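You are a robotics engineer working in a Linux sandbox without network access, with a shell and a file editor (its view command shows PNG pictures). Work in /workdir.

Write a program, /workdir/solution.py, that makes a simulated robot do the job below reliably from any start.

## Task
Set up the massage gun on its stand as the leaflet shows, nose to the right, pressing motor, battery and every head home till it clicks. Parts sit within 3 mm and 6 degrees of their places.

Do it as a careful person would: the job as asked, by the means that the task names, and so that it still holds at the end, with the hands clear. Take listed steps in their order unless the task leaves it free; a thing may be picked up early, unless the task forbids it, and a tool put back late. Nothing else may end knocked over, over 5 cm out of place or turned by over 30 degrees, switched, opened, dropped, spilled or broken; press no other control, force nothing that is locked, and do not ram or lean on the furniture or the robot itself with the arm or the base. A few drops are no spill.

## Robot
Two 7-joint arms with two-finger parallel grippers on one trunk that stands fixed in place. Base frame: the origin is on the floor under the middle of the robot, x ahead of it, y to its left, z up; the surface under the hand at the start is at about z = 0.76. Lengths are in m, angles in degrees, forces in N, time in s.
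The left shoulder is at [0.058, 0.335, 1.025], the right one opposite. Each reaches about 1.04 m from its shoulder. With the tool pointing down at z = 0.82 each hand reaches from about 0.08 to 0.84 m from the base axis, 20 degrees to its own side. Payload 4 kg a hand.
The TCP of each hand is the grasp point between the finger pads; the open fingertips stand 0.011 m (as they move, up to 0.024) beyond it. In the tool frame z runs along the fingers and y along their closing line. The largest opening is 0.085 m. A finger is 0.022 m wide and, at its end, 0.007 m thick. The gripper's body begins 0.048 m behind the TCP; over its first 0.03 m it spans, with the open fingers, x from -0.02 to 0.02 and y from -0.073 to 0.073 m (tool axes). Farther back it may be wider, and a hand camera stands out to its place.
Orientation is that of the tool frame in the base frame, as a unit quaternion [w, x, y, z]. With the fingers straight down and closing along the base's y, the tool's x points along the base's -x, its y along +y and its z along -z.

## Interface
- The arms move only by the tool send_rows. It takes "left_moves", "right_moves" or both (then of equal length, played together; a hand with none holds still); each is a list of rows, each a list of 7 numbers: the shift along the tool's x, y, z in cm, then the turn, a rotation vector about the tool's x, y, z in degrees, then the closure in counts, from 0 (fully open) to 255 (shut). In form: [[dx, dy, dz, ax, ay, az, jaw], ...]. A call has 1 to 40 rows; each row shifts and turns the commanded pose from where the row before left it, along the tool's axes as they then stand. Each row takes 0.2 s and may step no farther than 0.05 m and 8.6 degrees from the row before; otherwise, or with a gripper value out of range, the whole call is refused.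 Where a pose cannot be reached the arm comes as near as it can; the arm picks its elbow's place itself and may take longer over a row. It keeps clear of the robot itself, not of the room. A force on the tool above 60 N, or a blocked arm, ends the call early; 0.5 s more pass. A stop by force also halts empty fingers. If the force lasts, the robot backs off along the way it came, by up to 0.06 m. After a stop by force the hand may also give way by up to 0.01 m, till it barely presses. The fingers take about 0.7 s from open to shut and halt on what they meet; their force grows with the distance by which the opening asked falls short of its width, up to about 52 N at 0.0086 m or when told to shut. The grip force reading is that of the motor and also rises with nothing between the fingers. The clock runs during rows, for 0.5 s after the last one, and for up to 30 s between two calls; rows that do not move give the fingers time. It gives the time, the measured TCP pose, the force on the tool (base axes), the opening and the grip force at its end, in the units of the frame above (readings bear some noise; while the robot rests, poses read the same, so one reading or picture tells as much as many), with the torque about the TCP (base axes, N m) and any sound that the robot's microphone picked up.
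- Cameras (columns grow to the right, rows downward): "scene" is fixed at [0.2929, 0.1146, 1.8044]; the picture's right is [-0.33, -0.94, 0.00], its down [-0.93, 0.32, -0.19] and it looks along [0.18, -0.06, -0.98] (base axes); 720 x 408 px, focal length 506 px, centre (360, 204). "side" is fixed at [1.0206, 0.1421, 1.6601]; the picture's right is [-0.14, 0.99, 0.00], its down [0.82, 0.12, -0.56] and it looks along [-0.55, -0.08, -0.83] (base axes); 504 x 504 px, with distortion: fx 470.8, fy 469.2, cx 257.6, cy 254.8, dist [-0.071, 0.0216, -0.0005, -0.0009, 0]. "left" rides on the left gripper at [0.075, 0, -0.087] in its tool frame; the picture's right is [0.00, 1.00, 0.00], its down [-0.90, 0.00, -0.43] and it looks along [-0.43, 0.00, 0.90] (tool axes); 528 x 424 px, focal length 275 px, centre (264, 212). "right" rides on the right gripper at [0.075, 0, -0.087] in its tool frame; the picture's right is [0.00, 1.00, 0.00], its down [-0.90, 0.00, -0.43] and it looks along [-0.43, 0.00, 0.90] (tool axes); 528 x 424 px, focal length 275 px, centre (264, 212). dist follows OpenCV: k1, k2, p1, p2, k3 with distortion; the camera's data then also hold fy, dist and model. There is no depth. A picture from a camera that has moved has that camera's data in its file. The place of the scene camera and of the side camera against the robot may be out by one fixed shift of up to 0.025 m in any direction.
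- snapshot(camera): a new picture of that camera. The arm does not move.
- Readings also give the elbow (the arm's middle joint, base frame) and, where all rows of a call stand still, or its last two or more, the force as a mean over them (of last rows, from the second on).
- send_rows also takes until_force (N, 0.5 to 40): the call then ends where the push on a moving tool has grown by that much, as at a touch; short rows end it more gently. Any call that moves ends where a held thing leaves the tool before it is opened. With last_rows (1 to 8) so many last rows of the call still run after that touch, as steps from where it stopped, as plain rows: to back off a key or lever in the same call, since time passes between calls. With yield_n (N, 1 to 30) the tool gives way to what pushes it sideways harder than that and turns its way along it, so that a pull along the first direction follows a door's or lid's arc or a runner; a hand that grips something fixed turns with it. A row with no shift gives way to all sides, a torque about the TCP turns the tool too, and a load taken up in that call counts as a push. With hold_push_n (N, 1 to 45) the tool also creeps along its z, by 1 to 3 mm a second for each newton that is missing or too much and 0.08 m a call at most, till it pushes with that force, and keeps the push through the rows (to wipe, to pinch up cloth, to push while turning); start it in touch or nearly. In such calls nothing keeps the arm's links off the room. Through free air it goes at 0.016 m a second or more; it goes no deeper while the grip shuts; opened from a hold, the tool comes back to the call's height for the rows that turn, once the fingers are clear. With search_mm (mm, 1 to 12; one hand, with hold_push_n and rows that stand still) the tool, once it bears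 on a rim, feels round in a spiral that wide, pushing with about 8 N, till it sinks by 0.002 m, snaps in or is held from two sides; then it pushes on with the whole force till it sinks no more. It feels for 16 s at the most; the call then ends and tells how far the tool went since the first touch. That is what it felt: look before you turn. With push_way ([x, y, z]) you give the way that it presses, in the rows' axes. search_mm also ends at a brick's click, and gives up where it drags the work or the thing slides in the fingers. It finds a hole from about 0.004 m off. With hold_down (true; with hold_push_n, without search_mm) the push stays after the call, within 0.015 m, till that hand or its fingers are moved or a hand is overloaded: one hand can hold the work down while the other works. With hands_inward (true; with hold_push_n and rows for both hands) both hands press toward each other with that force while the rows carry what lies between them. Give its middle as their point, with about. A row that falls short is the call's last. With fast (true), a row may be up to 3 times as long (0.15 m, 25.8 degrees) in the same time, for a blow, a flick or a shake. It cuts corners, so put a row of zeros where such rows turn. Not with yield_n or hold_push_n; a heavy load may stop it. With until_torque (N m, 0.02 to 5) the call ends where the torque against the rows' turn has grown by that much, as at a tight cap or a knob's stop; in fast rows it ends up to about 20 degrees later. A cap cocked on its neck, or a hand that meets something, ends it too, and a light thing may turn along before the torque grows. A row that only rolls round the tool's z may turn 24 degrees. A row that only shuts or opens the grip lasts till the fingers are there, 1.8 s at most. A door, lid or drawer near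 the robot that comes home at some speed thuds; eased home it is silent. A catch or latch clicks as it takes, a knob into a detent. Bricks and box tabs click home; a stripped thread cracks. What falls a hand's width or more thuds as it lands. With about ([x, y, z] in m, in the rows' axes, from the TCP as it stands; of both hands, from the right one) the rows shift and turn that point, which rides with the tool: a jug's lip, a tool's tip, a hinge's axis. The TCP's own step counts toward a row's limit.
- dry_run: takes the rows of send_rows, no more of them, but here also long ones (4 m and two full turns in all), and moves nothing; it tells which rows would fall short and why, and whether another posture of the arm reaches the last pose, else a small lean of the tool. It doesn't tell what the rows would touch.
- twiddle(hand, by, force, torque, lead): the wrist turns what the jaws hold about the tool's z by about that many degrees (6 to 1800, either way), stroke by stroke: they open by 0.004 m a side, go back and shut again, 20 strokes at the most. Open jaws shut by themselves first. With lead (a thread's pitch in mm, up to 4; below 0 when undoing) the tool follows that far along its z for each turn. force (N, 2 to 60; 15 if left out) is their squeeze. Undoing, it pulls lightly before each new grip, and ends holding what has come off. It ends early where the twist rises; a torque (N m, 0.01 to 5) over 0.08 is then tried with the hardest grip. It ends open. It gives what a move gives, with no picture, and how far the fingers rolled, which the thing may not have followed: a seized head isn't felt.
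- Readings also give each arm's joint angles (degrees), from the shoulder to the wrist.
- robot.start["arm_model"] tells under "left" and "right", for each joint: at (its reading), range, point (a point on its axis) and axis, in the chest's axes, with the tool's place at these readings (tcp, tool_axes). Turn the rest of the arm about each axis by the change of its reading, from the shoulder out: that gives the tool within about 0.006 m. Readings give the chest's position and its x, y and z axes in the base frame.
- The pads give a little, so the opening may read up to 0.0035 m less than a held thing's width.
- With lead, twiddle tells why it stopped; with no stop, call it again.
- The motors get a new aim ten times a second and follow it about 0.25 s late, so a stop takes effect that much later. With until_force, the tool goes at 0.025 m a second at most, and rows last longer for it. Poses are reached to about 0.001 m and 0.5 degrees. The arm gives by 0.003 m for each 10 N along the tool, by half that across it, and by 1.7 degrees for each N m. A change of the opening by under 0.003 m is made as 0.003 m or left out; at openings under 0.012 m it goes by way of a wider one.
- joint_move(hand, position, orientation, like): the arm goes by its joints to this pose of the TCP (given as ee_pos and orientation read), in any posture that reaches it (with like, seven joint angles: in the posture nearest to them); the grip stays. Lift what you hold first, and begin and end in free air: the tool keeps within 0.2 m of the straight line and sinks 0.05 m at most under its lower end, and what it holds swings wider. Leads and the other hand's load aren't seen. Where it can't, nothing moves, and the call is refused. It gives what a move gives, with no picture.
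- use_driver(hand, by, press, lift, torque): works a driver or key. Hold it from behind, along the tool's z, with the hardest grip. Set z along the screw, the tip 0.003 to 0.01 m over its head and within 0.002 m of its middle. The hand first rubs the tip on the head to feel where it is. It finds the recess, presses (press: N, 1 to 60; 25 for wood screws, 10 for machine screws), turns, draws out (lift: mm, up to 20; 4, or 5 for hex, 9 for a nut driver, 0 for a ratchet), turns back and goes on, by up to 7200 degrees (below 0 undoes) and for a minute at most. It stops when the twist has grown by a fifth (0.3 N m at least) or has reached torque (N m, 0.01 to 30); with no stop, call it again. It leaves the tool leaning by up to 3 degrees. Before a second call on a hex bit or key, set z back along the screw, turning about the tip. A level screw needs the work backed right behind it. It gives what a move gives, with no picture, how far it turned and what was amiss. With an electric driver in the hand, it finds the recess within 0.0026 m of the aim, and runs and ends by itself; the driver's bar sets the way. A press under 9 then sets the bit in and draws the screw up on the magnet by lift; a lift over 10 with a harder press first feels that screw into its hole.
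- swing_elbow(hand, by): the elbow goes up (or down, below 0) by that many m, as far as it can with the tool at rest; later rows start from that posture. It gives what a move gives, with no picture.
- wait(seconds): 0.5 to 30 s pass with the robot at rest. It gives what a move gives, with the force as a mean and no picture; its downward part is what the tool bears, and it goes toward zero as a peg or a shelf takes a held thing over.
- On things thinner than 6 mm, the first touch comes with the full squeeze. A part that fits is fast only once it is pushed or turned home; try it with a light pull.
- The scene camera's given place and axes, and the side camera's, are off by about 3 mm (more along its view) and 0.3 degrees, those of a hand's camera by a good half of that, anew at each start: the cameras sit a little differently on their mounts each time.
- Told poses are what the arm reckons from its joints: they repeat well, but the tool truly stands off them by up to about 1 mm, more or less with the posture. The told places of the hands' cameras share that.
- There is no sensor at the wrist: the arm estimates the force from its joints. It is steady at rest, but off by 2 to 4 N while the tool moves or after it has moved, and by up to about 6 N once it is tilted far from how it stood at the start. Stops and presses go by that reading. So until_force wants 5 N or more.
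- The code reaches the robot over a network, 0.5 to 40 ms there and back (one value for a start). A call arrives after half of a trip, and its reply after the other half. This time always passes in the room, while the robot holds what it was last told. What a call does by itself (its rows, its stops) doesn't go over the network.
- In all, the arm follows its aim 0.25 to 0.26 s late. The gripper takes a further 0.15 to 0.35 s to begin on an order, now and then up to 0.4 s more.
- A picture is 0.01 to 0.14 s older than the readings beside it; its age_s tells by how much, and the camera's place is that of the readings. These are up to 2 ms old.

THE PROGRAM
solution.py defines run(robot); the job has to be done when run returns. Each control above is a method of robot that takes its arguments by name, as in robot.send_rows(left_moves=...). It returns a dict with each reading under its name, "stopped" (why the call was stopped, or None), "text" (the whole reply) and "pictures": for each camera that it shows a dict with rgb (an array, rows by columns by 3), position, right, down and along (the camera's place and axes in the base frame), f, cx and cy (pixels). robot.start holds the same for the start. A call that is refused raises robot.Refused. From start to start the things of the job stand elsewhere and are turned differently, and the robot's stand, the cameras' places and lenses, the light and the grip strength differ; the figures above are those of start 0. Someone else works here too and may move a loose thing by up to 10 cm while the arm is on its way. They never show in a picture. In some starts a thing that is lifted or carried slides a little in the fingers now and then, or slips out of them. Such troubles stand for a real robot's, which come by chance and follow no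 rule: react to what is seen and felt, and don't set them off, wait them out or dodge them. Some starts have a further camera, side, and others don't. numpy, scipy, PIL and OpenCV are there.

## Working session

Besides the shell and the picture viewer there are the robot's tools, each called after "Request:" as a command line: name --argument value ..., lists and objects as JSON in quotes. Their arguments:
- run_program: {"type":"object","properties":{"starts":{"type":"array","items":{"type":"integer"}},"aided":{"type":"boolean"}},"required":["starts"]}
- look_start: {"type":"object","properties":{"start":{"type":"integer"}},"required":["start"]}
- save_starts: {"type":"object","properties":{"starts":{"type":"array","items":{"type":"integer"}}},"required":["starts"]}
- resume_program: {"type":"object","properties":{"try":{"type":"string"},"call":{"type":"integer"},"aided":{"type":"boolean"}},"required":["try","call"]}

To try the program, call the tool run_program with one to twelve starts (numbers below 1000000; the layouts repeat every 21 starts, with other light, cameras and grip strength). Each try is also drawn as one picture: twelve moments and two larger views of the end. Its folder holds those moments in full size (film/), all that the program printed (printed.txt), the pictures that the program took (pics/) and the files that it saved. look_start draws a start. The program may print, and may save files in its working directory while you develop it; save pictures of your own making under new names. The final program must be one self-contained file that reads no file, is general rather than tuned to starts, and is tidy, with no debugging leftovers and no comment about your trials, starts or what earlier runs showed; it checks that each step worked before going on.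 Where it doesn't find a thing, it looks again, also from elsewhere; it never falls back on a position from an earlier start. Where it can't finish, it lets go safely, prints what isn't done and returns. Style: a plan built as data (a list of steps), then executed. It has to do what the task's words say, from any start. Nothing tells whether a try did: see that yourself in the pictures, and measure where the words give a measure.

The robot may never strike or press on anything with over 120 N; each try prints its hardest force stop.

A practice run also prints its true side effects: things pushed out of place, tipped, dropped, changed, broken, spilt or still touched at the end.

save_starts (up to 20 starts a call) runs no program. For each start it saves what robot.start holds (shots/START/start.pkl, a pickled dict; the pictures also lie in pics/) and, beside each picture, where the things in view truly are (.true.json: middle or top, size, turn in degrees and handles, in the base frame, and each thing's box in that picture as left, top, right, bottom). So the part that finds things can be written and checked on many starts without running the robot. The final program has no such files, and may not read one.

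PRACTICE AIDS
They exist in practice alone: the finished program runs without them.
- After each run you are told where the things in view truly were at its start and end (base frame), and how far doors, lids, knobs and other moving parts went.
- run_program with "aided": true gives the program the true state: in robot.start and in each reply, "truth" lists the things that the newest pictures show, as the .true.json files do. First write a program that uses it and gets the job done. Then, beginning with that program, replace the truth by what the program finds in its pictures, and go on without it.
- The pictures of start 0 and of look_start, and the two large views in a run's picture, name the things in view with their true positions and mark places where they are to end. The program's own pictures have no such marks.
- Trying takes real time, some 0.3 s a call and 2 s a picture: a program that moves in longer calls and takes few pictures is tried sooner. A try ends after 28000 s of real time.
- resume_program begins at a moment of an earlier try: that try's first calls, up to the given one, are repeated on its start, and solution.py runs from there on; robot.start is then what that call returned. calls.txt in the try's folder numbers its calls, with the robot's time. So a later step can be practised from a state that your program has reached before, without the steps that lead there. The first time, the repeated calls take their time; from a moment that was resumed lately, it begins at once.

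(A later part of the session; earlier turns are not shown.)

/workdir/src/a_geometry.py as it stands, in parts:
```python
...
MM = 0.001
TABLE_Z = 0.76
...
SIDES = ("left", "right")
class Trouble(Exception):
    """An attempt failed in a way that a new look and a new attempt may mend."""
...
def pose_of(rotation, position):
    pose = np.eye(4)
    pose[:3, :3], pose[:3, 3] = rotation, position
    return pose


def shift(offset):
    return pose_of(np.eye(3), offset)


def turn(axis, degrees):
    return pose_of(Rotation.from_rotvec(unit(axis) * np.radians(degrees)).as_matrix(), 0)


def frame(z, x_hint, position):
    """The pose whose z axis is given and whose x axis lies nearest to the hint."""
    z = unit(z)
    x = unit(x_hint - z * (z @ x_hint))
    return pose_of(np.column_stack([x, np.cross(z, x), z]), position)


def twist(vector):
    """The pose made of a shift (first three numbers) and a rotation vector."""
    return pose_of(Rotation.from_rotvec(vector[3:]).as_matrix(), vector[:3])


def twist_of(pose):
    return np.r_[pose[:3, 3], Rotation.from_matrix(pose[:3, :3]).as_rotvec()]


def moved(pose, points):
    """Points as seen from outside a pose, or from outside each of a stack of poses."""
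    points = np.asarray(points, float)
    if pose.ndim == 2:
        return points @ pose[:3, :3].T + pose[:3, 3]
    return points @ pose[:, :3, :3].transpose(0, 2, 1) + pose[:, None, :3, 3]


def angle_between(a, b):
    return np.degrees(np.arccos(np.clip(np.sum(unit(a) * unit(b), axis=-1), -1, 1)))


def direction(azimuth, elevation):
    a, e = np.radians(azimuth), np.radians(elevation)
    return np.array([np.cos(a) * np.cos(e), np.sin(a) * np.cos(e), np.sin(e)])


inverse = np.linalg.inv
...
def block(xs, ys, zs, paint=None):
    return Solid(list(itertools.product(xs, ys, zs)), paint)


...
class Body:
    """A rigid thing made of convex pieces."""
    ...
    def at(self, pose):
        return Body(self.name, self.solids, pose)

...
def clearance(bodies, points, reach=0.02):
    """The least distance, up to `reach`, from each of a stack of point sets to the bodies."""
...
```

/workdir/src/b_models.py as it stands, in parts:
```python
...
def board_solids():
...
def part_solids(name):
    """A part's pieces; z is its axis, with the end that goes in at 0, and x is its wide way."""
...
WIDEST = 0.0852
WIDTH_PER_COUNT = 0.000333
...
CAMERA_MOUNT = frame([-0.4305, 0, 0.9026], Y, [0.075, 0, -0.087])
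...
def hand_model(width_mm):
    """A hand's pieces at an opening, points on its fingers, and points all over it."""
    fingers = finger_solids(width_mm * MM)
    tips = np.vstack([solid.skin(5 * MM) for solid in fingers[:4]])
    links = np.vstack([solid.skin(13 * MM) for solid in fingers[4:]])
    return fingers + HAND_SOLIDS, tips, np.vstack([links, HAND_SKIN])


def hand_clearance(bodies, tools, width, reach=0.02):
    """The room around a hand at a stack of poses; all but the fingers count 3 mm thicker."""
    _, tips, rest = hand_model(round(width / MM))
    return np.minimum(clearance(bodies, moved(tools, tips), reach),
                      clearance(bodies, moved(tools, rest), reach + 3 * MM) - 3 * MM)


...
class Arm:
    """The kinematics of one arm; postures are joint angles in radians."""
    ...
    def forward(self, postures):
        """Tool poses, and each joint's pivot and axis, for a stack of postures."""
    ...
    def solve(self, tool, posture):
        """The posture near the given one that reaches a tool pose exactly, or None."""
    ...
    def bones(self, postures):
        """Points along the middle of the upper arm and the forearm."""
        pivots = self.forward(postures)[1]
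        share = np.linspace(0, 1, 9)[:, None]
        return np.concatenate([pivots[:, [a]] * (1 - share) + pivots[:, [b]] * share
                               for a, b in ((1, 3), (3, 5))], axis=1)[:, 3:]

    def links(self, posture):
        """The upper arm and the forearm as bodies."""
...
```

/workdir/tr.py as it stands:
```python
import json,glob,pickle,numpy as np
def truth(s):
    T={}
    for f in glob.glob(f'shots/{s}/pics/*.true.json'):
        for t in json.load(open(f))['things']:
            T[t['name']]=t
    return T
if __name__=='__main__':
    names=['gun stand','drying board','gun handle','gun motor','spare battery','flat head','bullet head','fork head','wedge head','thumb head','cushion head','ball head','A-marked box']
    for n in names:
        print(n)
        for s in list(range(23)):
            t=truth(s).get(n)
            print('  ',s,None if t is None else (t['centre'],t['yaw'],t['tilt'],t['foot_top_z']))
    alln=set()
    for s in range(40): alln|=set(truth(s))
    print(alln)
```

```bash
cd /workdir/src && cat > d_rig.py <<'EOF'
# ---------------------------------------------------------------- moving

ARM_RADIUS = 0.06
FIXTURES = [
    Body("table", [block((330, 1500), (-1500, 1500), (-100, 0))], shift([0, 0, TABLE_Z])),
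    Body("trunk", [block((-200, 190), (-480, 480), (500, 770)), block((-120, 30), (-70, 70), (700, 1900))],
         np.eye(4)),
]


def other(side):
    return SIDES[1 - SIDES.index(side)]


def between(start, end, shares):
    """Poses on the straight way from one pose to another."""
    step = twist_of(inverse(start) @ end)
    return np.array([start @ twist(step * share) for share in shares])


class Rig:
    """The robot, what it holds and what it knows to stand around it."""

    def __init__(self, robot):
        self.robot, self.now = robot, robot.start
        chest = np.array(self.now["chest position"])
        self.arms = {side: Arm(self.now["arm_model"][side], chest) for side in SIDES}
        self.mounts = {side: np.eye(4) for side in SIDES}
        self.aims = {side: self.tool(side) for side in SIDES}
        self.jaws = {side: 0 for side in SIDES}
        self.loads = {}
        self.world = {}
        self.random = np.random.default_rng(0)

    def tool(self, side):
        w, x, y, z = self.now[side + "_orientation"]
        return pose_of(Rotation.from_quat([x, y, z, w]).as_matrix(), self.now[side + "_ee_pos"])

    def posture(self, side):
        return np.radians(self.now[side + "_joint angles"])

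    def width(self, side):
        return float(np.clip(self.now[side + "_width"], 0, WIDEST))

    def force(self, side):
        return np.array(self.now[side + "_contact_force"])

    def hand(self, side, tool=None):
        solids = hand_model(round(self.width(side) / MM))[0]
        return Body("hand", solids, self.tool(side) if tool is None else tool)

    def load(self, side):
        """The held part where it is now."""
        return self.loads[side].at(self.tool(side) @ self.loads[side].pose)

    def limb(self, side):
        """An arm with its hand and its load, as bodies."""
        held = [self.load(side)] if side in self.loads else []
        return [self.hand(side)] + self.arms[side].links(self.posture(side)) + held

    def things(self, without=()):
        return FIXTURES + [body for name, body in self.world.items() if name not in without]

    def call(self, control, **arguments):
        try:
            self.now = getattr(self.robot, control)(**arguments)
        except self.robot.Refused as refusal:
            raise Trouble(f"{control} was refused: {refusal}") from refusal
        return self.now

    def settle(self, seconds=0.5):
        return self.call("wait", seconds=seconds)

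    def picture(self, side):
        self.settle()
        return View(self.robot.snapshot(camera=side)["pictures"][side], side, self.mounts[side],
                    [self.hand(side)] + self.limb(other(side))[:3])

    def grip(self, side, width):
        """Drives the fingers to an opening; 0 is the hardest grip."""
        self.jaws[side] = int(np.clip(round((WIDEST - width) / WIDTH_PER_COUNT), 0, 255))
        self.call("send_rows", **{side + "_moves": [[0.0] * 6 + [self.jaws[side]]]})
        return self.width(side)

    def rows(self, side, poses):
        steps = [twist_of(inverse(a) @ b) for a, b in zip([self.aims[side], *poses], poses)]
        return [[*map(float, s[:3] * 100), *map(float, np.degrees(s[3:])), self.jaws[side]] for s in steps]

    def follow(self, paths, **options):
        """Leads one hand or both through poses; tells whether they got to the end."""
        moves = {side + "_moves": self.rows(side, poses) for side, poses in paths.items()}
        reply = self.call("send_rows", **moves, **options)
        arrived = not reply["stopped"] and "out of reach" not in reply["text"]
        for side, poses in paths.items():
            self.aims[side] = poses[-1] if arrived else self.tool(side)
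        return arrived

    def slide(self, side, goal, stride=0.015, **options):
        """Moves a hand along a straight line; tells whether it got to the end."""
        step = twist_of(inverse(self.aims[side]) @ goal)
        count = int(min(40, 1 + max(np.linalg.norm(step[:3]) / stride, np.linalg.norm(step[3:]) / 0.08)))
        return self.follow({side: between(self.aims[side], goal, np.arange(1, count + 1) / count)}, **options)

    def nudge(self, side, offset, stride=0.015, **options):
        return self.slide(side, shift(offset) @ self.aims[side], stride, **options)

    def room(self, side, postures, bodies, reach=0.02):
        """The room around an arm, its hand and its load in each of a stack of postures."""
        arm = self.arms[side]
        tools = arm.forward(postures)[0]
        room = np.minimum(hand_clearance(bodies, tools, self.width(side), reach),
                          clearance(bodies, arm.bones(postures), reach + ARM_RADIUS) - ARM_RADIUS)
        if side in self.loads:
            load = self.loads[side]
            room = np.minimum(room, clearance(bodies, moved(tools @ load.pose, load.corners[::3]), reach))
        return room

    def leg_is_clear(self, side, start, end, margin):
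        count = int(np.abs(end - start).max() / 0.03) + 3
        postures = np.linspace(start, end, count)
        for sample in (postures[count // 2::5], postures):
            if self.room(side, sample, self.things()).min() < margin:
                return False
            if self.room(side, sample, self.limb(other(side)), 0.04).min() < 2 * margin:
                return False
        return True

    def route(self, side, goal):
        """Postures by which an arm gets to a posture without touching anything, or None."""
        arm, start = self.arms[side], self.posture(side)
        ends = np.array([start, goal])
        margin = min(0.015, 0.8 * self.room(side, ends, self.things()).min(),
                     0.4 * self.room(side, ends, self.limb(other(side)), 0.04).min())

        def raised(posture, offset):
            tool = arm.forward(posture[None])[0][0]
            return arm.solve(shift(offset) @ tool, posture)

        def detours():
            yield []
            for height in (0.03, 0.06, 0.1, 0.16, 0.24):
                ups = [raised(posture, height * Z - height / 4 * X) for posture in (start, (start + goal) / 2, goal)]
                yield from ([ups[1]], [ups[0]], [ups[2]], [ups[0], ups[2]], ups)
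            for _ in range(25):
                ups = [raised(posture, self.random.uniform(0.02, 0.15) * Z) for posture in ends]
                middle = (start + goal) / 2 + self.random.normal(0, 0.35, 7)
                yield [ups[0], np.clip(middle, arm.limits[:, 0] + 0.1, arm.limits[:, 1] - 0.1), ups[1]]

        for vias in detours():
            stops = [start, *vias, goal]
            if all(stop is not None for stop in stops) and all(
                    self.leg_is_clear(side, a, b, margin) for a, b in zip(stops, stops[1:])):
                return stops
        return None

    def swing(self, side, start, end):
        """One leg of a route, in halves where the tool would sag or stray much."""
        tools = self.arms[side].forward(np.linspace(start, end, 9))[0]
        way = tools[:, :3, 3]
        stray = np.linalg.norm(way - np.linspace(way[0], way[-1], 9), axis=1).max()
        if stray > 0.12 or way[:, 2].min() < way[[0, -1], 2].min() - 0.025:
            self.swing(side, start, (start + end) / 2)
            self.swing(side, (start + end) / 2, end)
            return
        x, y, z, w = Rotation.from_matrix(tools[-1, :3, :3]).as_quat().tolist()
        reply = self.call("joint_move", hand=side, position=way[-1].tolist(), orientation=[w, x, y, z],
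                          like=np.degrees(end).tolist())
        arrived = np.linalg.norm(self.tool(side)[:3, 3] - way[-1]) < 0.005 and not reply["stopped"]
        self.aims[side] = tools[-1] if arrived else self.tool(side)
        if not arrived:
            raise Trouble(f"the {side} arm was stopped on its way: {reply['stopped']}")

    def effort(self, side, postures, start=None):
        """How far it is from a posture to others."""
        change = np.abs(postures - (self.posture(side) if start is None else start))
        return 0.25 * change.max(-1) + 0.05 * change.sum(-1)

    def reaches(self, side, tool, then=()):
        """Postures for a tool pose, easiest first, from which further poses can be reached too."""
        arm = self.arms[side]
        postures, strain = (v[0] for v in arm.postures(tool[None]))
        costs = strain + self.effort(side, postures)
        for i in np.argsort(costs)[:6]:
            posture = arm.solve(tool, postures[i]) if np.isfinite(costs[i]) else None
            if posture is not None and all(arm.solve(later, posture) is not None for later in then):
                yield posture

    def fits_beside(self, side, posture):
        return self.room(side, posture[None], self.limb(other(side)), 0.04)[0] > 0.025

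    def travel(self, side, tool, then=(), clear_way=True):
        """Takes a hand to a pose through free air; the other one makes way if it has to."""
        for posture in itertools.islice(self.reaches(side, tool, then), 3):
            fits = self.fits_beside(side, posture) and self.room(side, posture[None], self.things())[0] > 0
            stops = self.route(side, posture) if fits else None
            if stops is not None:
                for start, end in zip(stops, stops[1:]):
                    self.swing(side, start, end)
                return True
        return clear_way and self.park(other(side)) and self.travel(side, tool, then, False)

    def park(self, side):
        """Takes a hand up and out to its own side."""
        outward = Y if side == "left" else -Y
        tools = np.array([frame(direction(0, -pitch), direction(heading, 0), 0.42 * X + 0.5 * outward + 1.1 * Z)
                          for heading in range(15, 360, 30) for pitch in (90, 60)])
        postures, strain = self.arms[side].postures(tools)
        order = np.argsort((strain + self.effort(side, postures)).min(1))
        return any(self.travel(side, tools[i], clear_way=False) for i in order[:4])

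    def look(self, sides, target, eyes, costs, keep_clear=(), clear_way=True):
        """A picture of a point from the handiest of some places."""
        cameras = [frame(target - eye, np.cross(target - eye, Z + 1e-3 * X), eye) @ turn(Z, roll) @ turn(X, -10)
                   for eye in eyes for roll in range(0, 360, 30)]
        tools = np.array(cameras) @ inverse(CAMERA_MOUNT)
        options = []
        for side in sides:
            postures, strain = self.arms[side].postures(tools)
            total = np.repeat(costs, 12) + (0.5 * strain + self.effort(side, postures)).min(1)
            options += [(total[i], side, i) for i in np.flatnonzero(np.isfinite(total))]
        tries = 0
        for _, side, i in sorted(options)[:600]:
            width = self.width(side)
            if (hand_clearance(self.things(), tools[[i]], width)[0] < 0.018
                    or hand_clearance(keep_clear, tools[[i]], width, 0.04)[0] < 0.035):
                continue
            if self.travel(side, tools[i], clear_way=clear_way and tries == 0):
                return self.picture(side)
            tries += 1
            if tries == 12:
                break
        raise Trouble("there is no place to look from")


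EOF
cat > /workdir/dev/collect.py <<'EOF'
import pickle,time
class View:
    def __init__(s,pic,side,mount,hands): s.pic=pic; s.side=side
def run(robot):
    np.set_printoptions(precision=3,suppress=True,linewidth=200)
    rig=Rig(robot); log=[]; T={}
    t0=time.time()
    def truth(r):
        for t in r.get('truth',[]): T[t['name']]=t
    truth(robot.start)
    snap=robot.snapshot
    def keep(tag,v):
        log.append(dict(tag=tag,side=v.side,pic=v.pic,now={k:x for k,x in rig.now.items() if k not in('pictures','truth','arm_model')}))
        print(tag,v.side,rig.now['time_s'],round(time.time()-t0),rig.now[v.side+'_joint angles'])
    def snap2(camera):
        r=snap(camera=camera); truth(r); return r
    class R:
        Refused=robot.Refused
        def __getattr__(s,k): return snap2 if k=='snapshot' else getattr(robot,k)
    rig.robot=R()
    rig.world['unknown']=Body('unknown',[block((400,740),(-900,900),(0,170)),block((740,1300),(-900,900),(0,280))],shift([0,0,TABLE_Z]))
    for side,s in (('left',1),('right',-1)):
        for eye,tg in (((0.38,0.2*s,1.25),(0.68,0.18*s,0.78)),((0.6,0.5*s,1.22),(0.72,0.25*s,0.78)),((0.62,0.1*s,1.24),(0.66,0.12*s,0.78))):
            try: keep('survey',rig.look([side],np.array(tg),[np.array(eye)],[0]))
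            except Trouble as e: print('TROUBLE',e)
    log.append(dict(tag='scene',side='scene',pic=snap2('scene')['pictures']['scene'],now=None))
    del rig.world['unknown']
    b=T['drying board'];B=shift([*b['centre'][:2],TABLE_Z])@turn(Z,b['yaw'])
    rig.world['board']=Body('board',board_solids()+[block((-420,10),(130,400),(0,280)),block((-600,-335),(-150,150),(0,120)),block((-330,330),(-110,110),(0,100))],B)
    bx=T['A-marked box'];rig.world['box']=Body('box',[block((-150,150),(-105,105),(0,185))],shift([*bx['centre'][:2],TABLE_Z]))
    h=T['gun handle'];rig.world['handle']=Body('h',part_solids('handle'),shift([*h['centre'][:2],h['foot_top_z'][0]]))
    def close(name,sides,dist,n=2):
        if name not in T: print('no truth',name); return
        c=np.array(T[name]['centre']);used=[]
        for k in range(n):
            dirs=[direction(a,e) for a in range(0,360,30) for e in (45,60)]+[direction(0,88)]
            eyes=[c+d*r for d in dirs for r in (dist,dist*1.3)]
            cost=[sum(2*max(0,1-angle_between(e-c,u)/60) for u in used)+(np.linalg.norm(e-c)/dist-1) for e in eyes]
            try:
                v=rig.look(sides,c,eyes,cost);keep(name,v);used.append(v.pic['position']-c)
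            except Trouble as e: print('TROUBLE',name,e)
    close('gun stand',['right'],0.25);
    for n in ['spare battery','gun handle','flat head','bullet head','fork head']: close(n,['right'],0.19)
    close('gun stand',['left'],0.25)
    for n in ['gun motor','ball head','wedge head']: close(n,['left'],0.19)
    pickle.dump(dict(log=log,truth=T,start={k:x for k,x in robot.start.items() if k!='truth'}),open('log.pkl','wb'))
EOF
cd /workdir; cat src/a_geometry.py src/b_models.py src/d_rig.py dev/collect.py > solution.py
cat > dev/fake.py <<'EOF'
# kinematic stand-in for the robot, for offline checks of planning code
import pickle,numpy as np,sys
sys.path.insert(0,'/workdir')
from scipy.spatial.transform import Rotation
class Fake:
    class Refused(Exception): pass
    def __init__(s,S,start,truth=None):
        s.S=S;s.start=dict(start);s.now={k:v for k,v in start.items() if k not in('pictures',)}
        s.arms={h:S.Arm(start['arm_model'][h],np.array(start['chest position'])) for h in S.SIDES}
        s.truth=truth; s.calls=0
        if truth: s.start['truth']=truth
    def set(s,h,q):
        T=s.arms[h].forward(q[None])[0][0];x,y,z,w=Rotation.from_matrix(T[:3,:3]).as_quat()
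        s.now={**s.now,h+'_joint angles':np.degrees(q).round(1).tolist(),h+'_ee_pos':T[:3,3].tolist(),h+'_orientation':[w,x,y,z]}
    def joint_move(s,hand,position,orientation,like):
        s.calls+=1
        s.now['time_s']=round(s.now['time_s']+0.5+np.abs(np.array(like)-s.now[hand+'_joint angles']).max()/20,1)
        s.set(hand,np.radians(like));return s.now
    def wait(s,seconds): return s.now
    def snapshot(s,camera):
        p=dict(s.start['pictures'][camera])
        if camera!='scene':
            T=s.arms[camera].forward(np.radians(s.now[camera+'_joint angles'])[None])[0][0]@s.S.CAMERA_MOUNT
            p.update(position=T[:3,3],right=T[:3,0],down=T[:3,1],along=T[:3,2])
        return {'pictures':{camera:p},'truth':s.truth or []}
EOF
cat > dev/t2.py <<'EOF'
import sys,os,pickle;sys.path[:0]=['/workdir','/workdir/dev']
import solution as S,fake,tr
s=int(sys.argv[1])
r=fake.Fake(S,pickle.load(open(f'shots/{s}/start.pkl','rb')),list(tr.truth(s).values()))
os.chdir('/tmp');S.run(r);print(r.calls)
EOF
python3 dev/t2.py 8
```

```text
survey left 5.6 0 [51.0, 2.0, 0.3, 93.7, 35.3, 76.1, -147.6]
survey left 9.9 0 [-17.3, 26.7, 0.1, 55.2, -17.2, 87.6, -71.4]
survey left 13.0 0 [34.7, 29.2, 0.0, 55.5, 18.4, 85.0, -61.0]
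survey right 16.8 0 [51.0, 2.1, 0.3, 93.6, 35.3, 76.1, -147.7]
survey right 21.1 0 [-17.3, 26.7, 0.1, 55.2, -17.2, 87.5, -71.4]
survey right 27.0 0 [34.7, 29.3, 0.0, 55.4, 18.4, 85.0, -61.0]Traceback (most recent call last):
  File "/workdir/dev/t2.py", line 5, in <module>
    os.chdir('/tmp');S.run(r);print(r.calls)
                     ~~~~~^^^
  File "/workdir/solution.py", line 666, in run
    b=T['drying board'];B=shift([*b['centre'][:2],TABLE_Z])@turn(Z,b['yaw'])
      ~^^^^^^^^^^^^^^^^
KeyError: 'drying board'
```

```bash
cd /workdir; python3 - <<'EOF'
s=open('dev/collect.py').read()
s=s.replace("b=T['drying board'];","b=T.get('drying board') or dict(centre=np.array(T['gun stand']['centre'])+[0.025,0,0],yaw=-90);")
open('dev/collect.py','w').write(s)
EOF
cat src/a_geometry.py src/b_models.py src/d_rig.py dev/collect.py > solution.py; python3 dev/t2.py 8 | tail -19; for s in 0 4 10 16; do python3 dev/t2.py $s | grep -E "TROUBLE|no truth|wedge"; done
```

```text
survey left 5.6 0 [51.0, 2.0, 0.3, 93.7, 35.3, 76.1, -147.6]
survey left 9.9 0 [-17.3, 26.7, 0.1, 55.2, -17.2, 87.6, -71.4]
survey left 13.0 0 [34.7, 29.2, 0.0, 55.5, 18.4, 85.0, -61.0]
survey right 16.8 0 [51.0, 2.1, 0.3, 93.6, 35.3, 76.1, -147.7]
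survey right 21.1 0 [-17.3, 26.7, 0.1, 55.2, -17.2, 87.5, -71.4]
survey right 27.0 0 [34.7, 29.3, 0.0, 55.4, 18.4, 85.0, -61.0]
wedge head left 83.5 3 [-6.9, 25.1, -0.1, 104.9, -19.6, 37.9, -71.0]
wedge head left 87.6 3 [-1.1, 38.9, -23.0, 83.1, 32.8, 71.2, 0.2]Traceback (most recent call last):
  File "/workdir/dev/t2.py", line 5, in <module>
    os.chdir('/tmp');S.run(r);print(r.calls)
                     ~~~~~^^^
  File "/workdir/solution.py", line 668, in run
    bx=T['A-marked box'];rig.world['box']=Body('box',[block((-150,150),(-105,105),(0,185))],shift([*bx['centre'][:2],TABLE_Z]))
       ~^^^^^^^^^^^^^^^^
KeyError: 'A-marked box'
Traceback (most recent call last):
  File "/workdir/dev/t2.py", line 5, in <module>
    os.chdir('/tmp');S.run(r);print(r.calls)
                     ~~~~~^^^
  File "/workdir/solution.py", line 668, in run
    bx=T['A-marked box'];rig.world['box']=Body('box',[block((-150,150),(-105,105),(0,185))],shift([*bx['centre'][:2],TABLE_Z]))
       ~^^^^^^^^^^^^^^^^
KeyError: 'A-marked box'
Traceback (most recent call last):
  File "/workdir/dev/t2.py", line 5, in <module>
    os.chdir('/tmp');S.run(r);print(r.calls)
                     ~~~~~^^^
  File "/workdir/solution.py", line 668, in run
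    bx=T['A-marked box'];rig.world['box']=Body('box',[block((-150,150),(-105,105),(0,185))],shift([*bx['centre'][:2],TABLE_Z]))
       ~^^^^^^^^^^^^^^^^
KeyError: 'A-marked box'
Traceback (most recent call last):
  File "/workdir/dev/t2.py", line 5, in <module>
    os.chdir('/tmp');S.run(r);print(r.calls)
                     ~~~~~^^^
  File "/workdir/solution.py", line 668, in run
    bx=T['A-marked box'];rig.world['box']=Body('box',[block((-150,150),(-105,105),(0,185))],shift([*bx['centre'][:2],TABLE_Z]))
       ~^^^^^^^^^^^^^^^^
KeyError: 'A-marked box'
```

```bash
cd /workdir; python3 - <<'EOF'
import tr
for s in range(21):
    T=tr.truth(s); print(s,[ (n,T[n]['centre']) for n in T if 'box' in n and 'latch' not in n], 'board' if 'drying board' in T else '-')
s=open('dev/collect.py').read()
s=s.replace("bx=T['A-marked box'];rig.world['box']=Body('box',[block((-150,150),(-105,105),(0,185))],shift([*bx['centre'][:2],TABLE_Z]))","rig.world['box']=Body('box',[block((40,320),(130,500),(0,185))],B)")
open('dev/collect.py','w').write(s)
EOF
cat src/a_geometry.py src/b_models.py src/d_rig.py dev/collect.py > solution.py; for s in 0 4 8 10 16; do python3 dev/t2.py $s | grep -E "TROUBLE|no truth|wedge"; done
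```

```text
0 [('A-marked box', [0.873, -0.124, 0.848])] board
1 [] board
2 [('A-marked box', [0.873, -0.174, 0.848])] board
3 [] board
4 [] board
5 [] board
6 [] -
7 [] board
8 [] -
9 [] board
10 [] board
11 [] board
12 [] board
13 [] board
14 [] -
15 [] board
16 [] board
17 [] board
18 [] board
19 [] -
20 [] -
wedge head left 81.5 4 [-6.9, 25.1, -0.1, 104.9, -19.6, 37.9, -71.0]
wedge head left 85.6 4 [-1.1, 38.9, -23.0, 83.1, 32.8, 71.2, 0.2]
wedge head left 84.5 3 [23.4, 31.1, 27.2, 97.4, 145.0, -43.9, 109.8]
wedge head left 94.1 4 [27.3, 39.7, 0.1, 82.8, 34.3, 60.8, 74.8]
wedge head left 87.9 3 [-4.9, 36.5, -0.1, 84.0, -15.8, 46.5, -77.7]
wedge head left 93.7 3 [10.8, 50.1, 0.0, 56.6, 17.8, 78.8, 17.0]
wedge head left 87.4 3 [12.1, 43.0, 0.0, 76.3, -145.6, -56.1, -90.5]
wedge head left 97.1 3 [3.6, 39.8, 22.4, 80.0, -34.3, 54.3, -61.3]
wedge head left 78.8 3 [1.2, 31.6, -0.2, 93.2, -15.0, 40.9, -83.3]
wedge head left 84.4 3 [16.8, 46.2, 0.0, 64.6, 17.3, 76.6, 10.2]
```

Request:
run_program --starts '[0,1,2,4]' --aided true

```text
start 0: the program ran to its end; ended at 118 s after 96 calls; force stops 0; side effects: none; picture: runs/009_start0/film.png
truly, at the start (base frame, m): gun stand middle [0.552, 0.041, 0.79], turned -91.0 degrees; gun handle middle [0.496, -0.168, 0.836], turned -91.0 degrees; gun motor middle [0.502, 0.301, 0.819], turned -91.0 degrees; spare battery middle [0.652, -0.242, 0.793], turned 103.0 degrees; flat head middle [0.61, -0.186, 0.789], turned -60.0 degrees; bullet head middle [0.573, -0.249, 0.817], turned -1.0 degrees; fork head middle [0.529, -0.255, 0.785], turned -1.0 degrees; wedge head middle [0.58, 0.331, 0.814], turned -1.0 degrees; thumb head middle [0.654, 0.25, 0.814], turned -1.0 degrees; cushion head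 middle [0.579, 0.251, 0.812], turned -1.0 degrees; ball head middle [0.655, 0.33, 0.818], turned -1.0 degrees; grey latch tongue middle [0.723, -0.124, 0.904], turned to 0.0 degrees (shut 0.0, open 20.0); A-marked box front latch middle [0.733, -0.124, 0.911], turned to 165.0 degrees (shut 0.0, open 165.0); drying board middle [0.576, 0.041, 0.779], turned -91.0 degrees; red gym shorts middle [0.602, 0.516, 0.79], its own corners (two of the hem, then the upper outer ends) [[0.558, 0.403, 0.785], [0.531, 0.518, 0.761], [0.678, 0.552, 0.762], [0.578, 0.382, 0.767]], the middle of its top edge [0.725, 0.481, 0.776], 19% lying open; A-marked box middle [0.873, -0.124, 0.848], turned 0.0 degrees
truly, at the end (base frame, m): gun stand middle [0.552, 0.041, 0.79], turned -91.0 degrees; gun handle middle [0.496, -0.168, 0.836], turned -91.0 degrees; gun motor middle [0.502, 0.301, 0.819], turned -91.0 degrees; spare battery middle [0.652, -0.242, 0.793], turned 103.0 degrees; flat head middle [0.61, -0.186, 0.789], turned -60.0 degrees; bullet head middle [0.573, -0.249, 0.817], turned -1.0 degrees; fork head middle [0.529, -0.255, 0.785], turned -1.0 degrees; wedge head middle [0.58, 0.331, 0.814], turned -1.0 degrees; thumb head middle [0.654, 0.25, 0.814], turned -1.0 degrees; cushion head middle [0.579, 0.251, 0.812], turned -1.0 degrees; ball head middle [0.655, 0.33, 0.818], turned -1.0 degrees; red gym shorts middle [0.602, 0.516, 0.79], its own corners (two of the hem, then the upper outer ends) [[0.558, 0.403, 0.785], [0.531, 0.518, 0.761], [0.678, 0.552, 0.762], [0.578, 0.382, 0.767]], the middle of its top edge [0.725, 0.481, 0.776], 19% lying open; drying board middle [0.576, 0.041, 0.779], turned -91.0 degrees; massage gun leaflet middle [0.853, 0.249, 0.893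], turned -86.0 degrees; kitchen scale tare button middle [0.757, 0.61, 0.779], slid to -0.0 (shut 0.0, open 0.002)
truly, parts that move: grey latch tongue turns from 0 (shut) to 20 (open) degrees: 0 at the start, 0 to 0 on the way, 0 at the end; A-marked box front latch turns from 0 (shut) to 165 (open) degrees: 165 at the start, 165 to 165 on the way, 165 at the end; kitchen scale tare button slides from 0 (shut) to 2 (open) mm: -0 at the start, -0 to -0 on the way, -0 at the end
survey left 2.7 2 [-26.2, 11.8, -61.3, 75.8, 18.9, 83.4, 150.8]
survey left 7.1 5 [-49.3, 40.8, -22.5, 57.5, -32.9, 89.5, 97.7]
survey left 11.7 8 [1.3, 28.3, -24.5, 57.2, 5.1, 81.4, 42.7]
survey right 14.3 10 [-26.1, 11.7, -60.9, 75.8, 18.6, 83.3, 151.2]
survey right 18.7 13 [-49.4, 40.6, -22.5, 57.8, -33.0, 89.2, 97.4]
survey right 23.3 16 [1.0, 28.4, -24.7, 57.1, 5.0, 81.4, 42.9]
gun stand right 26.2 18 [13.7, 41.6, -21.9, 71.4, -0.1, 62.9, 60.0]
gun stand right 36.6 26 [56.9, 42.7, -2.0, 73.3, 34.0, 67.2, 77.1]
spare battery right 41.0 29 [30.0, 41.2, 0.4, 76.0, 32.3, 66.4, 76.4]
spare battery right 47.7 34 [-23.6, 52.2, -18.9, 71.1, -19.5, 66.7, 45.4]
gun handle right 52.2 37 [-5.8, 45.0, -20.5, 71.0, -3.3, 84.9, 45.9]
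gun handle right 57.1 40 [29.5, 41.5, -22.1, 81.0, 41.2, 83.1, 84.5]
flat head right 59.6 42 [13.8, 39.9, -21.5, 73.9, 30.0, 70.9, 78.8]
flat head right 66.2 47 [-26.1, 58.0, -18.2, 63.1, -27.6, 81.6, 46.3]
bullet head right 68.6 49 [-32.0, 53.8, -18.5, 75.8, -26.9, 77.1, 53.2]
bullet head right 73.4 52 [14.7, 42.2, -0.7, 70.5, 11.0, 78.0, 41.8]
fork head right 76.9 54 [1.0, 43.4, 0.2, 76.3, -8.1, 76.7, 30.3]
fork head right 83.5 59 [23.8, 39.9, -21.9, 86.8, 43.4, 78.0, 86.0]
gun stand left 86.8 61 [3.8, 38.2, -23.7, 78.3, -0.7, 61.8, 67.6]
gun stand left 94.1 66 [39.0, 36.6, -22.4, 88.6, 48.2, 65.0, 68.2]
gun motor left 96.9 68 [24.5, 34.2, -0.6, 92.5, 28.7, 69.3, 50.7]
gun motor left 102.0 71 [12.7, 35.3, 23.0, 85.9, -19.0, 76.0, -15.0]
ball head left 105.3 74 [23.3, 35.0, 25.5, 89.5, -8.1, 47.4, -28.3]
ball head left 109.8 77 [-16.4, 32.5, 0.5, 98.9, -45.3, 41.9, -43.6]
wedge head left 113.0 79 [-7.0, 25.2, -0.2, 104.7, -19.5, 38.2, -71.1]
wedge head left 118.5 83 [-0.5, 38.6, -21.8, 83.3, 32.1, 70.7, 0.7]

start 1: the program ran to its end; ended at 120 s after 93 calls; force stops 0; side effects: none; picture: runs/009_start1/film.png
truly, at the start (base frame, m): gun stand middle [0.608, -0.027, 0.79], turned -89.0 degrees; gun handle middle [0.709, -0.334, 0.836], turned 80.0 degrees; gun motor middle [0.549, 0.23, 0.819], turned -89.0 degrees; spare battery middle [0.776, -0.328, 0.786], turned -32.0 degrees; flat head middle [0.6, -0.225, 0.788], turned -117.0 degrees; bullet head middle [0.64, -0.317, 0.817], turned 1.0 degrees; fork head middle [0.519, -0.254, 0.782], turned -80.0 degrees; wedge head middle [0.626, 0.263, 0.814], turned 1.0 degrees; thumb head middle [0.703, 0.185, 0.814], turned 1.0 degrees; cushion head middle [0.628, 0.183, 0.812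], turned 1.0 degrees; ball head middle [0.701, 0.265, 0.818], turned 1.0 degrees; drying board middle [0.633, -0.027, 0.779], turned -89.0 degrees; grey latch tongue middle [0.773, -0.174, 0.904], turned to 0.0 degrees (shut 0.0, open 20.0); A-marked box front latch middle [0.783, -0.174, 0.911], turned to 165.0 degrees (shut 0.0, open 165.0); red gym shorts middle [0.652, 0.466, 0.79], its own corners (two of the hem, then the upper outer ends) [[0.608, 0.353, 0.785], [0.581, 0.468, 0.761], [0.728, 0.502, 0.762], [0.628, 0.332, 0.767]], the middle of its top edge [0.775, 0.431, 0.776], 19% lying open
truly, at the end (base frame, m): gun stand middle [0.608, -0.027, 0.79], turned -89.0 degrees; gun handle middle [0.709, -0.334, 0.836], turned 80.0 degrees; gun motor middle [0.549, 0.23, 0.819], turned -89.0 degrees; spare battery middle [0.776, -0.328, 0.786], turned -32.0 degrees; flat head middle [0.6, -0.225, 0.788], turned -117.0 degrees; bullet head middle [0.64, -0.317, 0.817], turned 1.0 degrees; fork head middle [0.519, -0.254, 0.782], turned -80.0 degrees; wedge head middle [0.626, 0.263, 0.814], turned 1.0 degrees; thumb head middle [0.703, 0.185, 0.814], turned 1.0 degrees; cushion head middle [0.628, 0.183, 0.812], turned 1.0 degrees; ball head middle [0.701, 0.265, 0.818], turned 1.0 degrees; red gym shorts middle [0.652, 0.466, 0.79], its own corners (two of the hem, then the upper outer ends) [[0.608, 0.353, 0.785], [0.581, 0.468, 0.761], [0.728, 0.502, 0.762], [0.628, 0.332, 0.767]], the middle of its top edge [0.775, 0.431, 0.776], 19% lying open; grey latch tongue middle [0.773, -0.174, 0.904], turned to 0.0 degrees (shut 0.0, open 20.0); A-marked box front latch middle [0.783, -0.174, 0.911], turned to 165.0 degrees (shut 0.0, open 165.0); massage gun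 leaflet middle [0.888, 0.179, 0.893], turned -92.0 degrees; drying board middle [0.633, -0.027, 0.779], turned -89.0 degrees
truly, parts that move: grey latch tongue turns from 0 (shut) to 20 (open) degrees: 0 at the start, 0 to 0 on the way, 0 at the end; A-marked box front latch turns from 0 (shut) to 165 (open) degrees: 165 at the start, 165 to 165 on the way, 165 at the end; kitchen scale tare button slides from 0 (shut) to 2 (open) mm: -0 at the start, -0 to -0 on the way, -0 at the end; collar grip turns from 0 (shut) to 40 (open) degrees: -0 at the start, -0 to -0 on the way, -0 at the end
survey left 2.5 2 [-26.3, 11.7, -60.9, 75.7, 18.4, 83.3, 151.5]
survey left 7.0 5 [-49.2, 40.7, -22.1, 57.6, -33.2, 89.4, 97.6]
survey left 11.5 8 [1.0, 28.3, -24.9, 57.4, 5.3, 81.2, 42.7]
survey right 14.4 10 [-25.5, 11.5, -59.9, 75.7, 18.1, 83.3, 151.8]
survey right 18.9 13 [-49.1, 40.8, -22.1, 57.4, -33.0, 89.6, 97.5]
survey right 23.4 16 [1.2, 28.5, -24.7, 57.0, 5.3, 81.6, 42.7]
gun stand right 26.5 19 [7.1, 45.4, -20.6, 63.7, -0.6, 68.9, 68.6]
gun stand right 31.6 23 [49.8, 39.8, 1.1, 78.8, 33.4, 59.9, 84.3]
spare battery right 39.0 28 [-23.0, 54.7, -2.4, 71.0, -48.0, 52.1, 145.3]
spare battery right 41.9 30 [-29.8, 68.0, 1.6, 65.5, -68.5, 71.2, 130.0]
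gun handle right 44.4 32 [-34.0, 57.8, 1.0, 80.6, -67.0, 71.8, 135.6]
gun handle right 52.9 38 [20.7, 30.9, 24.1, 100.8, -6.4, 19.3, 125.5]
flat head right 55.6 40 [37.8, 24.4, 31.5, 104.4, -12.6, 37.4, 120.3]
flat head right 61.7 43 [-7.1, 51.0, -0.3, 55.0, -20.5, 89.3, 36.5]
bullet head right 63.9 45 [-13.5, 56.8, 0.2, 46.5, -19.1, 94.1, 41.7]
bullet head right 69.8 49 [18.5, 49.2, 0.6, 62.7, 28.0, 79.2, 64.1]
fork head right 72.5 51 [31.7, 40.5, -1.6, 79.7, 26.1, 78.2, 47.6]
fork head right 76.4 54 [-4.5, 36.8, 0.4, 79.7, -14.7, 75.8, 7.9]
gun stand left 79.2 56 [13.1, 47.9, -20.0, 58.3, -0.1, 70.4, 63.5]
gun stand left 82.8 59 [51.8, 45.1, -1.3, 68.1, 33.1, 66.4, 84.0]
gun motor left 85.4 61 [33.1, 41.2, -0.3, 81.4, 32.4, 71.7, 99.1]
gun motor left 89.8 64 [8.5, 47.6, 0.0, 60.8, -1.0, 89.6, 49.7]
ball head left 94.5 67 [22.8, 39.6, 1.3, 85.1, 39.8, 49.3, 46.4]
ball head left 105.2 74 [19.9, 31.8, 24.3, 103.5, 124.4, -23.9, 101.7]
wedge head left 108.1 76 [19.7, 31.1, 26.2, 97.2, 144.8, -44.4, 112.6]
wedge head left 119.8 83 [24.4, 38.8, -0.6, 84.7, 35.3, 59.0, 75.9]

start 2: the program ran to its end; ended at 136 s after 100 calls; force stops 0; side effects: none; picture: runs/009_start2/film.png
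truly, at the start (base frame, m): gun stand middle [0.556, -0.028, 0.79], turned -98.0 degrees; gun handle middle [0.519, -0.224, 0.836], turned -89.0 degrees; gun motor middle [0.513, 0.245, 0.819], turned -89.0 degrees; spare battery middle [0.686, -0.334, 0.793], turned -119.0 degrees; flat head middle [0.597, -0.223, 0.808], turned 1.0 degrees; bullet head middle [0.598, -0.303, 0.817], turned 1.0 degrees; fork head middle [0.474, -0.335, 0.777], turned -179.0 degrees; wedge head middle [0.59, 0.277, 0.814], turned 1.0 degrees; thumb head middle [0.666, 0.198, 0.814], turned 1.0 degrees; cushion head middle [0.591, 0.197, 0.812], turned 1.0 degrees; ball head middle [0.665, 0.278, 0.818], turned 1.0 degrees; grey latch tongue middle [0.723, -0.174, 0.904], turned to 0.0 degrees (shut 0.0, open 20.0); A-marked box front latch middle [0.733, -0.174, 0.911], turned to 165.0 degrees (shut 0.0, open 165.0); drying board middle [0.594, -0.013, 0.779], turned -89.0 degrees; A-marked box middle [0.873, -0.174, 0.848], turned 0.0 degrees
truly, at the end (base frame, m): gun stand middle [0.556, -0.028, 0.79], turned -98.0 degrees; gun handle middle [0.519, -0.224, 0.836], turned -89.0 degrees; gun motor middle [0.513, 0.245, 0.819], turned -89.0 degrees; spare battery middle [0.686, -0.334, 0.793], turned -119.0 degrees; flat head middle [0.597, -0.223, 0.808], turned 1.0 degrees; bullet head middle [0.598, -0.303, 0.817], turned 1.0 degrees; fork head middle [0.474, -0.335, 0.777], turned -179.0 degrees; wedge head middle [0.59, 0.277, 0.814], turned 1.0 degrees; thumb head middle [0.666, 0.198, 0.814], turned 1.0 degrees; cushion head middle [0.591, 0.197, 0.812], turned 1.0 degrees; ball head middle [0.665, 0.278, 0.818], turned 1.0 degrees; red gym shorts middle [0.602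, 0.466, 0.79], its own corners (two of the hem, then the upper outer ends) [[0.558, 0.353, 0.785], [0.531, 0.468, 0.761], [0.678, 0.502, 0.762], [0.578, 0.332, 0.767]], the middle of its top edge [0.725, 0.431, 0.776], 19% lying open; massage gun leaflet middle [0.852, 0.177, 0.893], turned -87.0 degrees; drying board middle [0.594, -0.013, 0.779], turned -89.0 degrees; kitchen scale tare button middle [0.757, 0.56, 0.779], slid to -0.0 (shut 0.0, open 0.002); grey latch tongue middle [0.723, -0.174, 0.904], turned to 0.0 degrees (shut 0.0, open 20.0)
truly, parts that move: grey latch tongue turns from 0 (shut) to 20 (open) degrees: 0 at the start, 0 to 0 on the way, 0 at the end; A-marked box front latch turns from 0 (shut) to 165 (open) degrees: 165 at the start, 165 to 165 on the way, 165 at the end; kitchen scale tare button slides from 0 (shut) to 2 (open) mm: -0 at the start, -0 to -0 on the way, -0 at the end; A-marked box rear latch turns from 0 (shut) to 165 (open) degrees: 165 at the start, 165 to 165 on the way, 165 at the end; collar grip turns from 0 (shut) to 40 (open) degrees: -0 at the start, -0 to -0 on the way, -0 at the end
survey left 2.9 2 [7.7, 1.4, -3.3, 83.1, -5.6, 75.8, 145.4]
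survey left 7.3 5 [-48.7, 40.7, -21.2, 57.4, -33.6, 89.9, 97.8]
survey left 11.8 8 [1.5, 28.3, -23.7, 57.0, 4.5, 81.5, 43.3]
survey right 14.3 10 [-25.9, 11.7, -60.7, 75.8, 18.7, 83.3, 151.2]
survey right 18.8 13 [-49.3, 40.8, -22.3, 57.6, -33.1, 89.5, 97.7]
survey right 23.3 16 [1.6, 28.2, -23.5, 57.3, 4.4, 81.4, 43.3]
gun stand right 26.2 18 [-0.8, 53.5, -18.6, 57.8, -16.6, 81.9, 47.8]
gun stand right 33.7 23 [51.6, 50.9, -0.7, 56.3, 27.9, 85.6, 62.3]
spare battery right 41.2 28 [-12.6, 56.5, -1.2, 48.4, -13.9, 80.8, 104.6]
spare battery right 44.9 31 [-38.4, 73.1, -16.3, 50.7, -37.8, 84.7, 99.9]
gun handle right 51.6 35 [-0.2, 37.6, 1.4, 78.9, -14.4, 74.2, 126.3]
gun handle right 56.5 39 [35.0, 37.2, -1.3, 85.7, 32.5, 72.5, 96.6]
flat head right 59.4 41 [20.7, 45.7, -2.6, 67.0, 20.1, 74.2, 118.7]
flat head right 64.7 45 [-18.2, 50.4, 0.0, 65.0, -34.5, 86.2, 83.6]
bullet head right 66.9 46 [-23.5, 54.2, 0.3, 65.0, -32.9, 85.9, 89.8]
bullet head right 72.9 50 [10.6, 34.2, 0.0, 85.7, 16.6, 56.5, 100.6]
fork head right 76.9 53 [-12.6, 45.8, -0.5, 78.2, -8.3, 80.5, 71.8]
fork head right 80.8 56 [-46.5, 50.1, 1.0, 107.9, -49.6, 67.4, 110.8]
gun stand left 85.4 59 [10.9, 36.5, -0.8, 90.2, -41.0, 54.4, 39.2]
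gun stand left 90.3 62 [58.2, 41.8, 18.8, 69.3, 5.7, 66.9, 45.9]
gun motor left 93.6 65 [42.6, 39.2, 21.0, 85.0, 14.4, 71.2, 59.0]
gun motor left 100.2 69 [19.1, 36.8, 24.1, 83.2, -21.4, 76.8, -20.2]
ball head left 103.9 71 [6.3, 33.7, 24.8, 100.0, -60.6, 48.1, -38.0]
ball head left 116.3 79 [15.8, 32.8, -2.3, 95.9, -140.8, -37.3, -76.2]
wedge head left 120.0 82 [-6.1, 33.1, -26.6, 93.3, -147.7, -50.4, -65.0]
wedge head left 136.1 92 [-0.7, 41.8, 2.0, 71.8, -14.3, 74.7, -52.9]

start 4: the program ran to its end; ended at 138 s after 99 calls; force stops 0; side effects: none; picture: runs/009_start4/film.png
truly, at the start (base frame, m): gun stand middle [0.61, -0.052, 0.79], turned -88.0 degrees; gun handle middle [0.544, -0.278, 0.836], turned -92.0 degrees; gun motor middle [0.546, 0.205, 0.819], turned -88.0 degrees; spare battery middle [0.874, -0.32, 0.779], turned -170.0 degrees; flat head middle [0.644, -0.261, 0.808], turned 2.0 degrees; bullet head middle [0.7, -0.272, 0.786], turned 48.0 degrees; fork head middle [0.567, -0.344, 0.815], turned 2.0 degrees; wedge head middle [0.623, 0.239, 0.814], turned 2.0 degrees; thumb head middle [0.701, 0.162, 0.814], turned 2.0 degrees; cushion head middle [0.626, 0.159, 0.812], turned 2.0 degrees; ball head middle [0.697, 0.242, 0.818], turned 2.0 degrees; drying board middle [0.635, -0.051, 0.779], turned -88.0 degrees; red gym shorts middle [0.652, 0.466, 0.79], its own corners (two of the hem, then the upper outer ends) [[0.608, 0.353, 0.785], [0.581, 0.468, 0.761], [0.728, 0.502, 0.762], [0.628, 0.332, 0.767]], the middle of its top edge [0.775, 0.431, 0.776], 19% lying open; grey latch tongue middle [0.77, -0.204, 0.904], turned to 0.0 degrees (shut 0.0, open 20.0); A-marked box front latch middle [0.779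, -0.203, 0.911], turned to 165.0 degrees (shut 0.0, open 165.0); massage gun leaflet middle [0.91, 0.213, 0.893], turned -90.0 degrees
truly, at the end (base frame, m): gun stand middle [0.61, -0.052, 0.79], turned -88.0 degrees; gun handle middle [0.544, -0.278, 0.836], turned -92.0 degrees; gun motor middle [0.546, 0.205, 0.819], turned -88.0 degrees; spare battery middle [0.874, -0.32, 0.779], turned -170.0 degrees; flat head middle [0.644, -0.261, 0.808], turned 2.0 degrees; bullet head middle [0.7, -0.272, 0.786], turned 48.0 degrees; fork head middle [0.567, -0.344, 0.815], turned 2.0 degrees; wedge head middle [0.623, 0.239, 0.814], turned 2.0 degrees; thumb head middle [0.701, 0.162, 0.814], turned 2.0 degrees; cushion head middle [0.626, 0.159, 0.812], turned 2.0 degrees; ball head middle [0.697, 0.242, 0.818], turned 2.0 degrees; grey latch tongue middle [0.77, -0.204, 0.904], turned to 0.0 degrees (shut 0.0, open 20.0); red gym shorts middle [0.652, 0.466, 0.79], its own corners (two of the hem, then the upper outer ends) [[0.608, 0.353, 0.785], [0.581, 0.468, 0.761], [0.728, 0.502, 0.762], [0.628, 0.332, 0.767]], the middle of its top edge [0.775, 0.431, 0.776], 19% lying open; A-marked box front latch middle [0.779, -0.203, 0.911], turned to 165.0 degrees (shut 0.0, open 165.0); drying board middle [0.635, -0.051, 0.779], turned -88.0 degrees; massage gun leaflet middle [0.91, 0.213, 0.893], turned -90.0 degrees
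truly, parts that move: grey latch tongue turns from 0 (shut) to 20 (open) degrees: 0 at the start, 0 to 0 on the way, 0 at the end; A-marked box front latch turns from 0 (shut) to 165 (open) degrees: 165 at the start, 165 to 165 on the way, 165 at the end; kitchen scale tare button slides from 0 (shut) to 2 (open) mm: -0 at the start, -0 to -0 on the way, -0 at the end; collar grip turns from 0 (shut) to 40 (open) degrees: -0 at the start, -0 to -0 on the way, -0 at the end
survey left 2.8 2 [-25.8, 11.8, -60.7, 75.7, 18.9, 83.5, 150.9]
survey left 7.3 5 [-49.5, 40.7, -22.6, 57.8, -33.0, 89.2, 97.5]
survey left 11.9 8 [1.2, 28.3, -24.5, 57.4, 5.1, 81.2, 42.9]
survey right 14.8 10 [-26.0, 11.8, -60.9, 75.7, 18.8, 83.5, 151.2]
survey right 19.3 13 [-49.2, 40.6, -21.9, 57.8, -33.4, 89.4, 98.0]
survey right 23.9 16 [1.8, 28.3, -23.2, 56.9, 4.2, 81.7, 43.5]
gun stand right 27.1 19 [4.3, 37.4, -23.8, 79.4, 4.7, 55.1, 35.2]
gun stand right 30.9 21 [46.9, 31.4, 0.0, 98.0, 43.8, 43.4, 45.4]
spare battery right 44.1 30 [-24.9, 60.7, 1.5, 65.3, 112.0, -57.6, -17.1]
spare battery right 48.7 33 [-28.3, 76.9, 3.5, 35.6, 114.2, -79.6, -70.0]
gun handle right 56.0 38 [14.2, 45.5, 40.8, 72.7, 143.2, -87.1, -32.0]
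gun handle right 62.8 42 [-14.8, 36.5, 24.9, 112.0, 115.8, -72.5, -106.5]
flat head right 68.6 46 [3.3, 48.0, 19.7, 65.1, 149.7, -76.0, -70.0]
flat head right 73.6 50 [46.6, 65.5, 68.9, 57.2, 151.3, -84.9, -86.9]
bullet head right 77.0 52 [13.2, 47.9, 40.4, 64.8, 135.8, -77.4, -93.2]
bullet head right 81.5 55 [-21.1, 58.9, 18.0, 70.3, 113.7, -86.1, -95.9]
fork head right 85.4 58 [-28.6, 51.7, 19.4, 92.9, 119.6, -84.3, -77.0]
fork head right 92.1 63 [22.4, 24.5, 35.3, 110.3, 152.2, -33.8, -28.4]
gun stand left 95.0 65 [16.0, 49.6, -19.3, 54.7, 0.1, 71.8, 61.6]
gun stand left 98.5 67 [52.8, 48.3, -2.0, 61.6, 32.8, 70.2, 84.4]
gun motor left 102.0 70 [35.0, 42.5, -1.2, 78.8, 32.1, 74.0, 97.5]
gun motor left 106.4 73 [10.7, 47.9, -0.3, 60.3, -1.6, 89.8, 47.4]
ball head left 112.0 76 [24.0, 40.2, -0.4, 83.5, 39.9, 51.6, 44.7]
ball head left 123.0 84 [23.5, 31.8, 25.0, 103.8, 126.1, -22.5, 97.5]
wedge head left 125.9 86 [22.6, 31.0, 26.2, 97.3, 145.6, -43.8, 109.3]
wedge head left 137.9 94 [26.7, 39.8, -1.2, 82.9, 35.3, 61.1, 74.0]
```

```bash
ls /workdir/runs
```

```text
003_start11
004_start17
005_start15
006_start15
007_start15
008_start10
009_start0
009_start1
009_start2
009_start4
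```

```bash
cd /workdir
python3 - <<'EOF'
import pickle,cv2,numpy as np
L=pickle.load(open('runs/009_start4/log.pkl','rb'))['log']
ims=[l['pic']['rgb'][:,:,::-1] for l in L if l['side']!='scene']
sel=[ims[i] for i in (0,1,2,3,4,5,6,8,10,14,20,22)]
cv2.imwrite('v/a.png',np.vstack([np.hstack(sel[i:i+3]) for i in (0,3,6,9)]))
EOF
```

```text
(no output)
```

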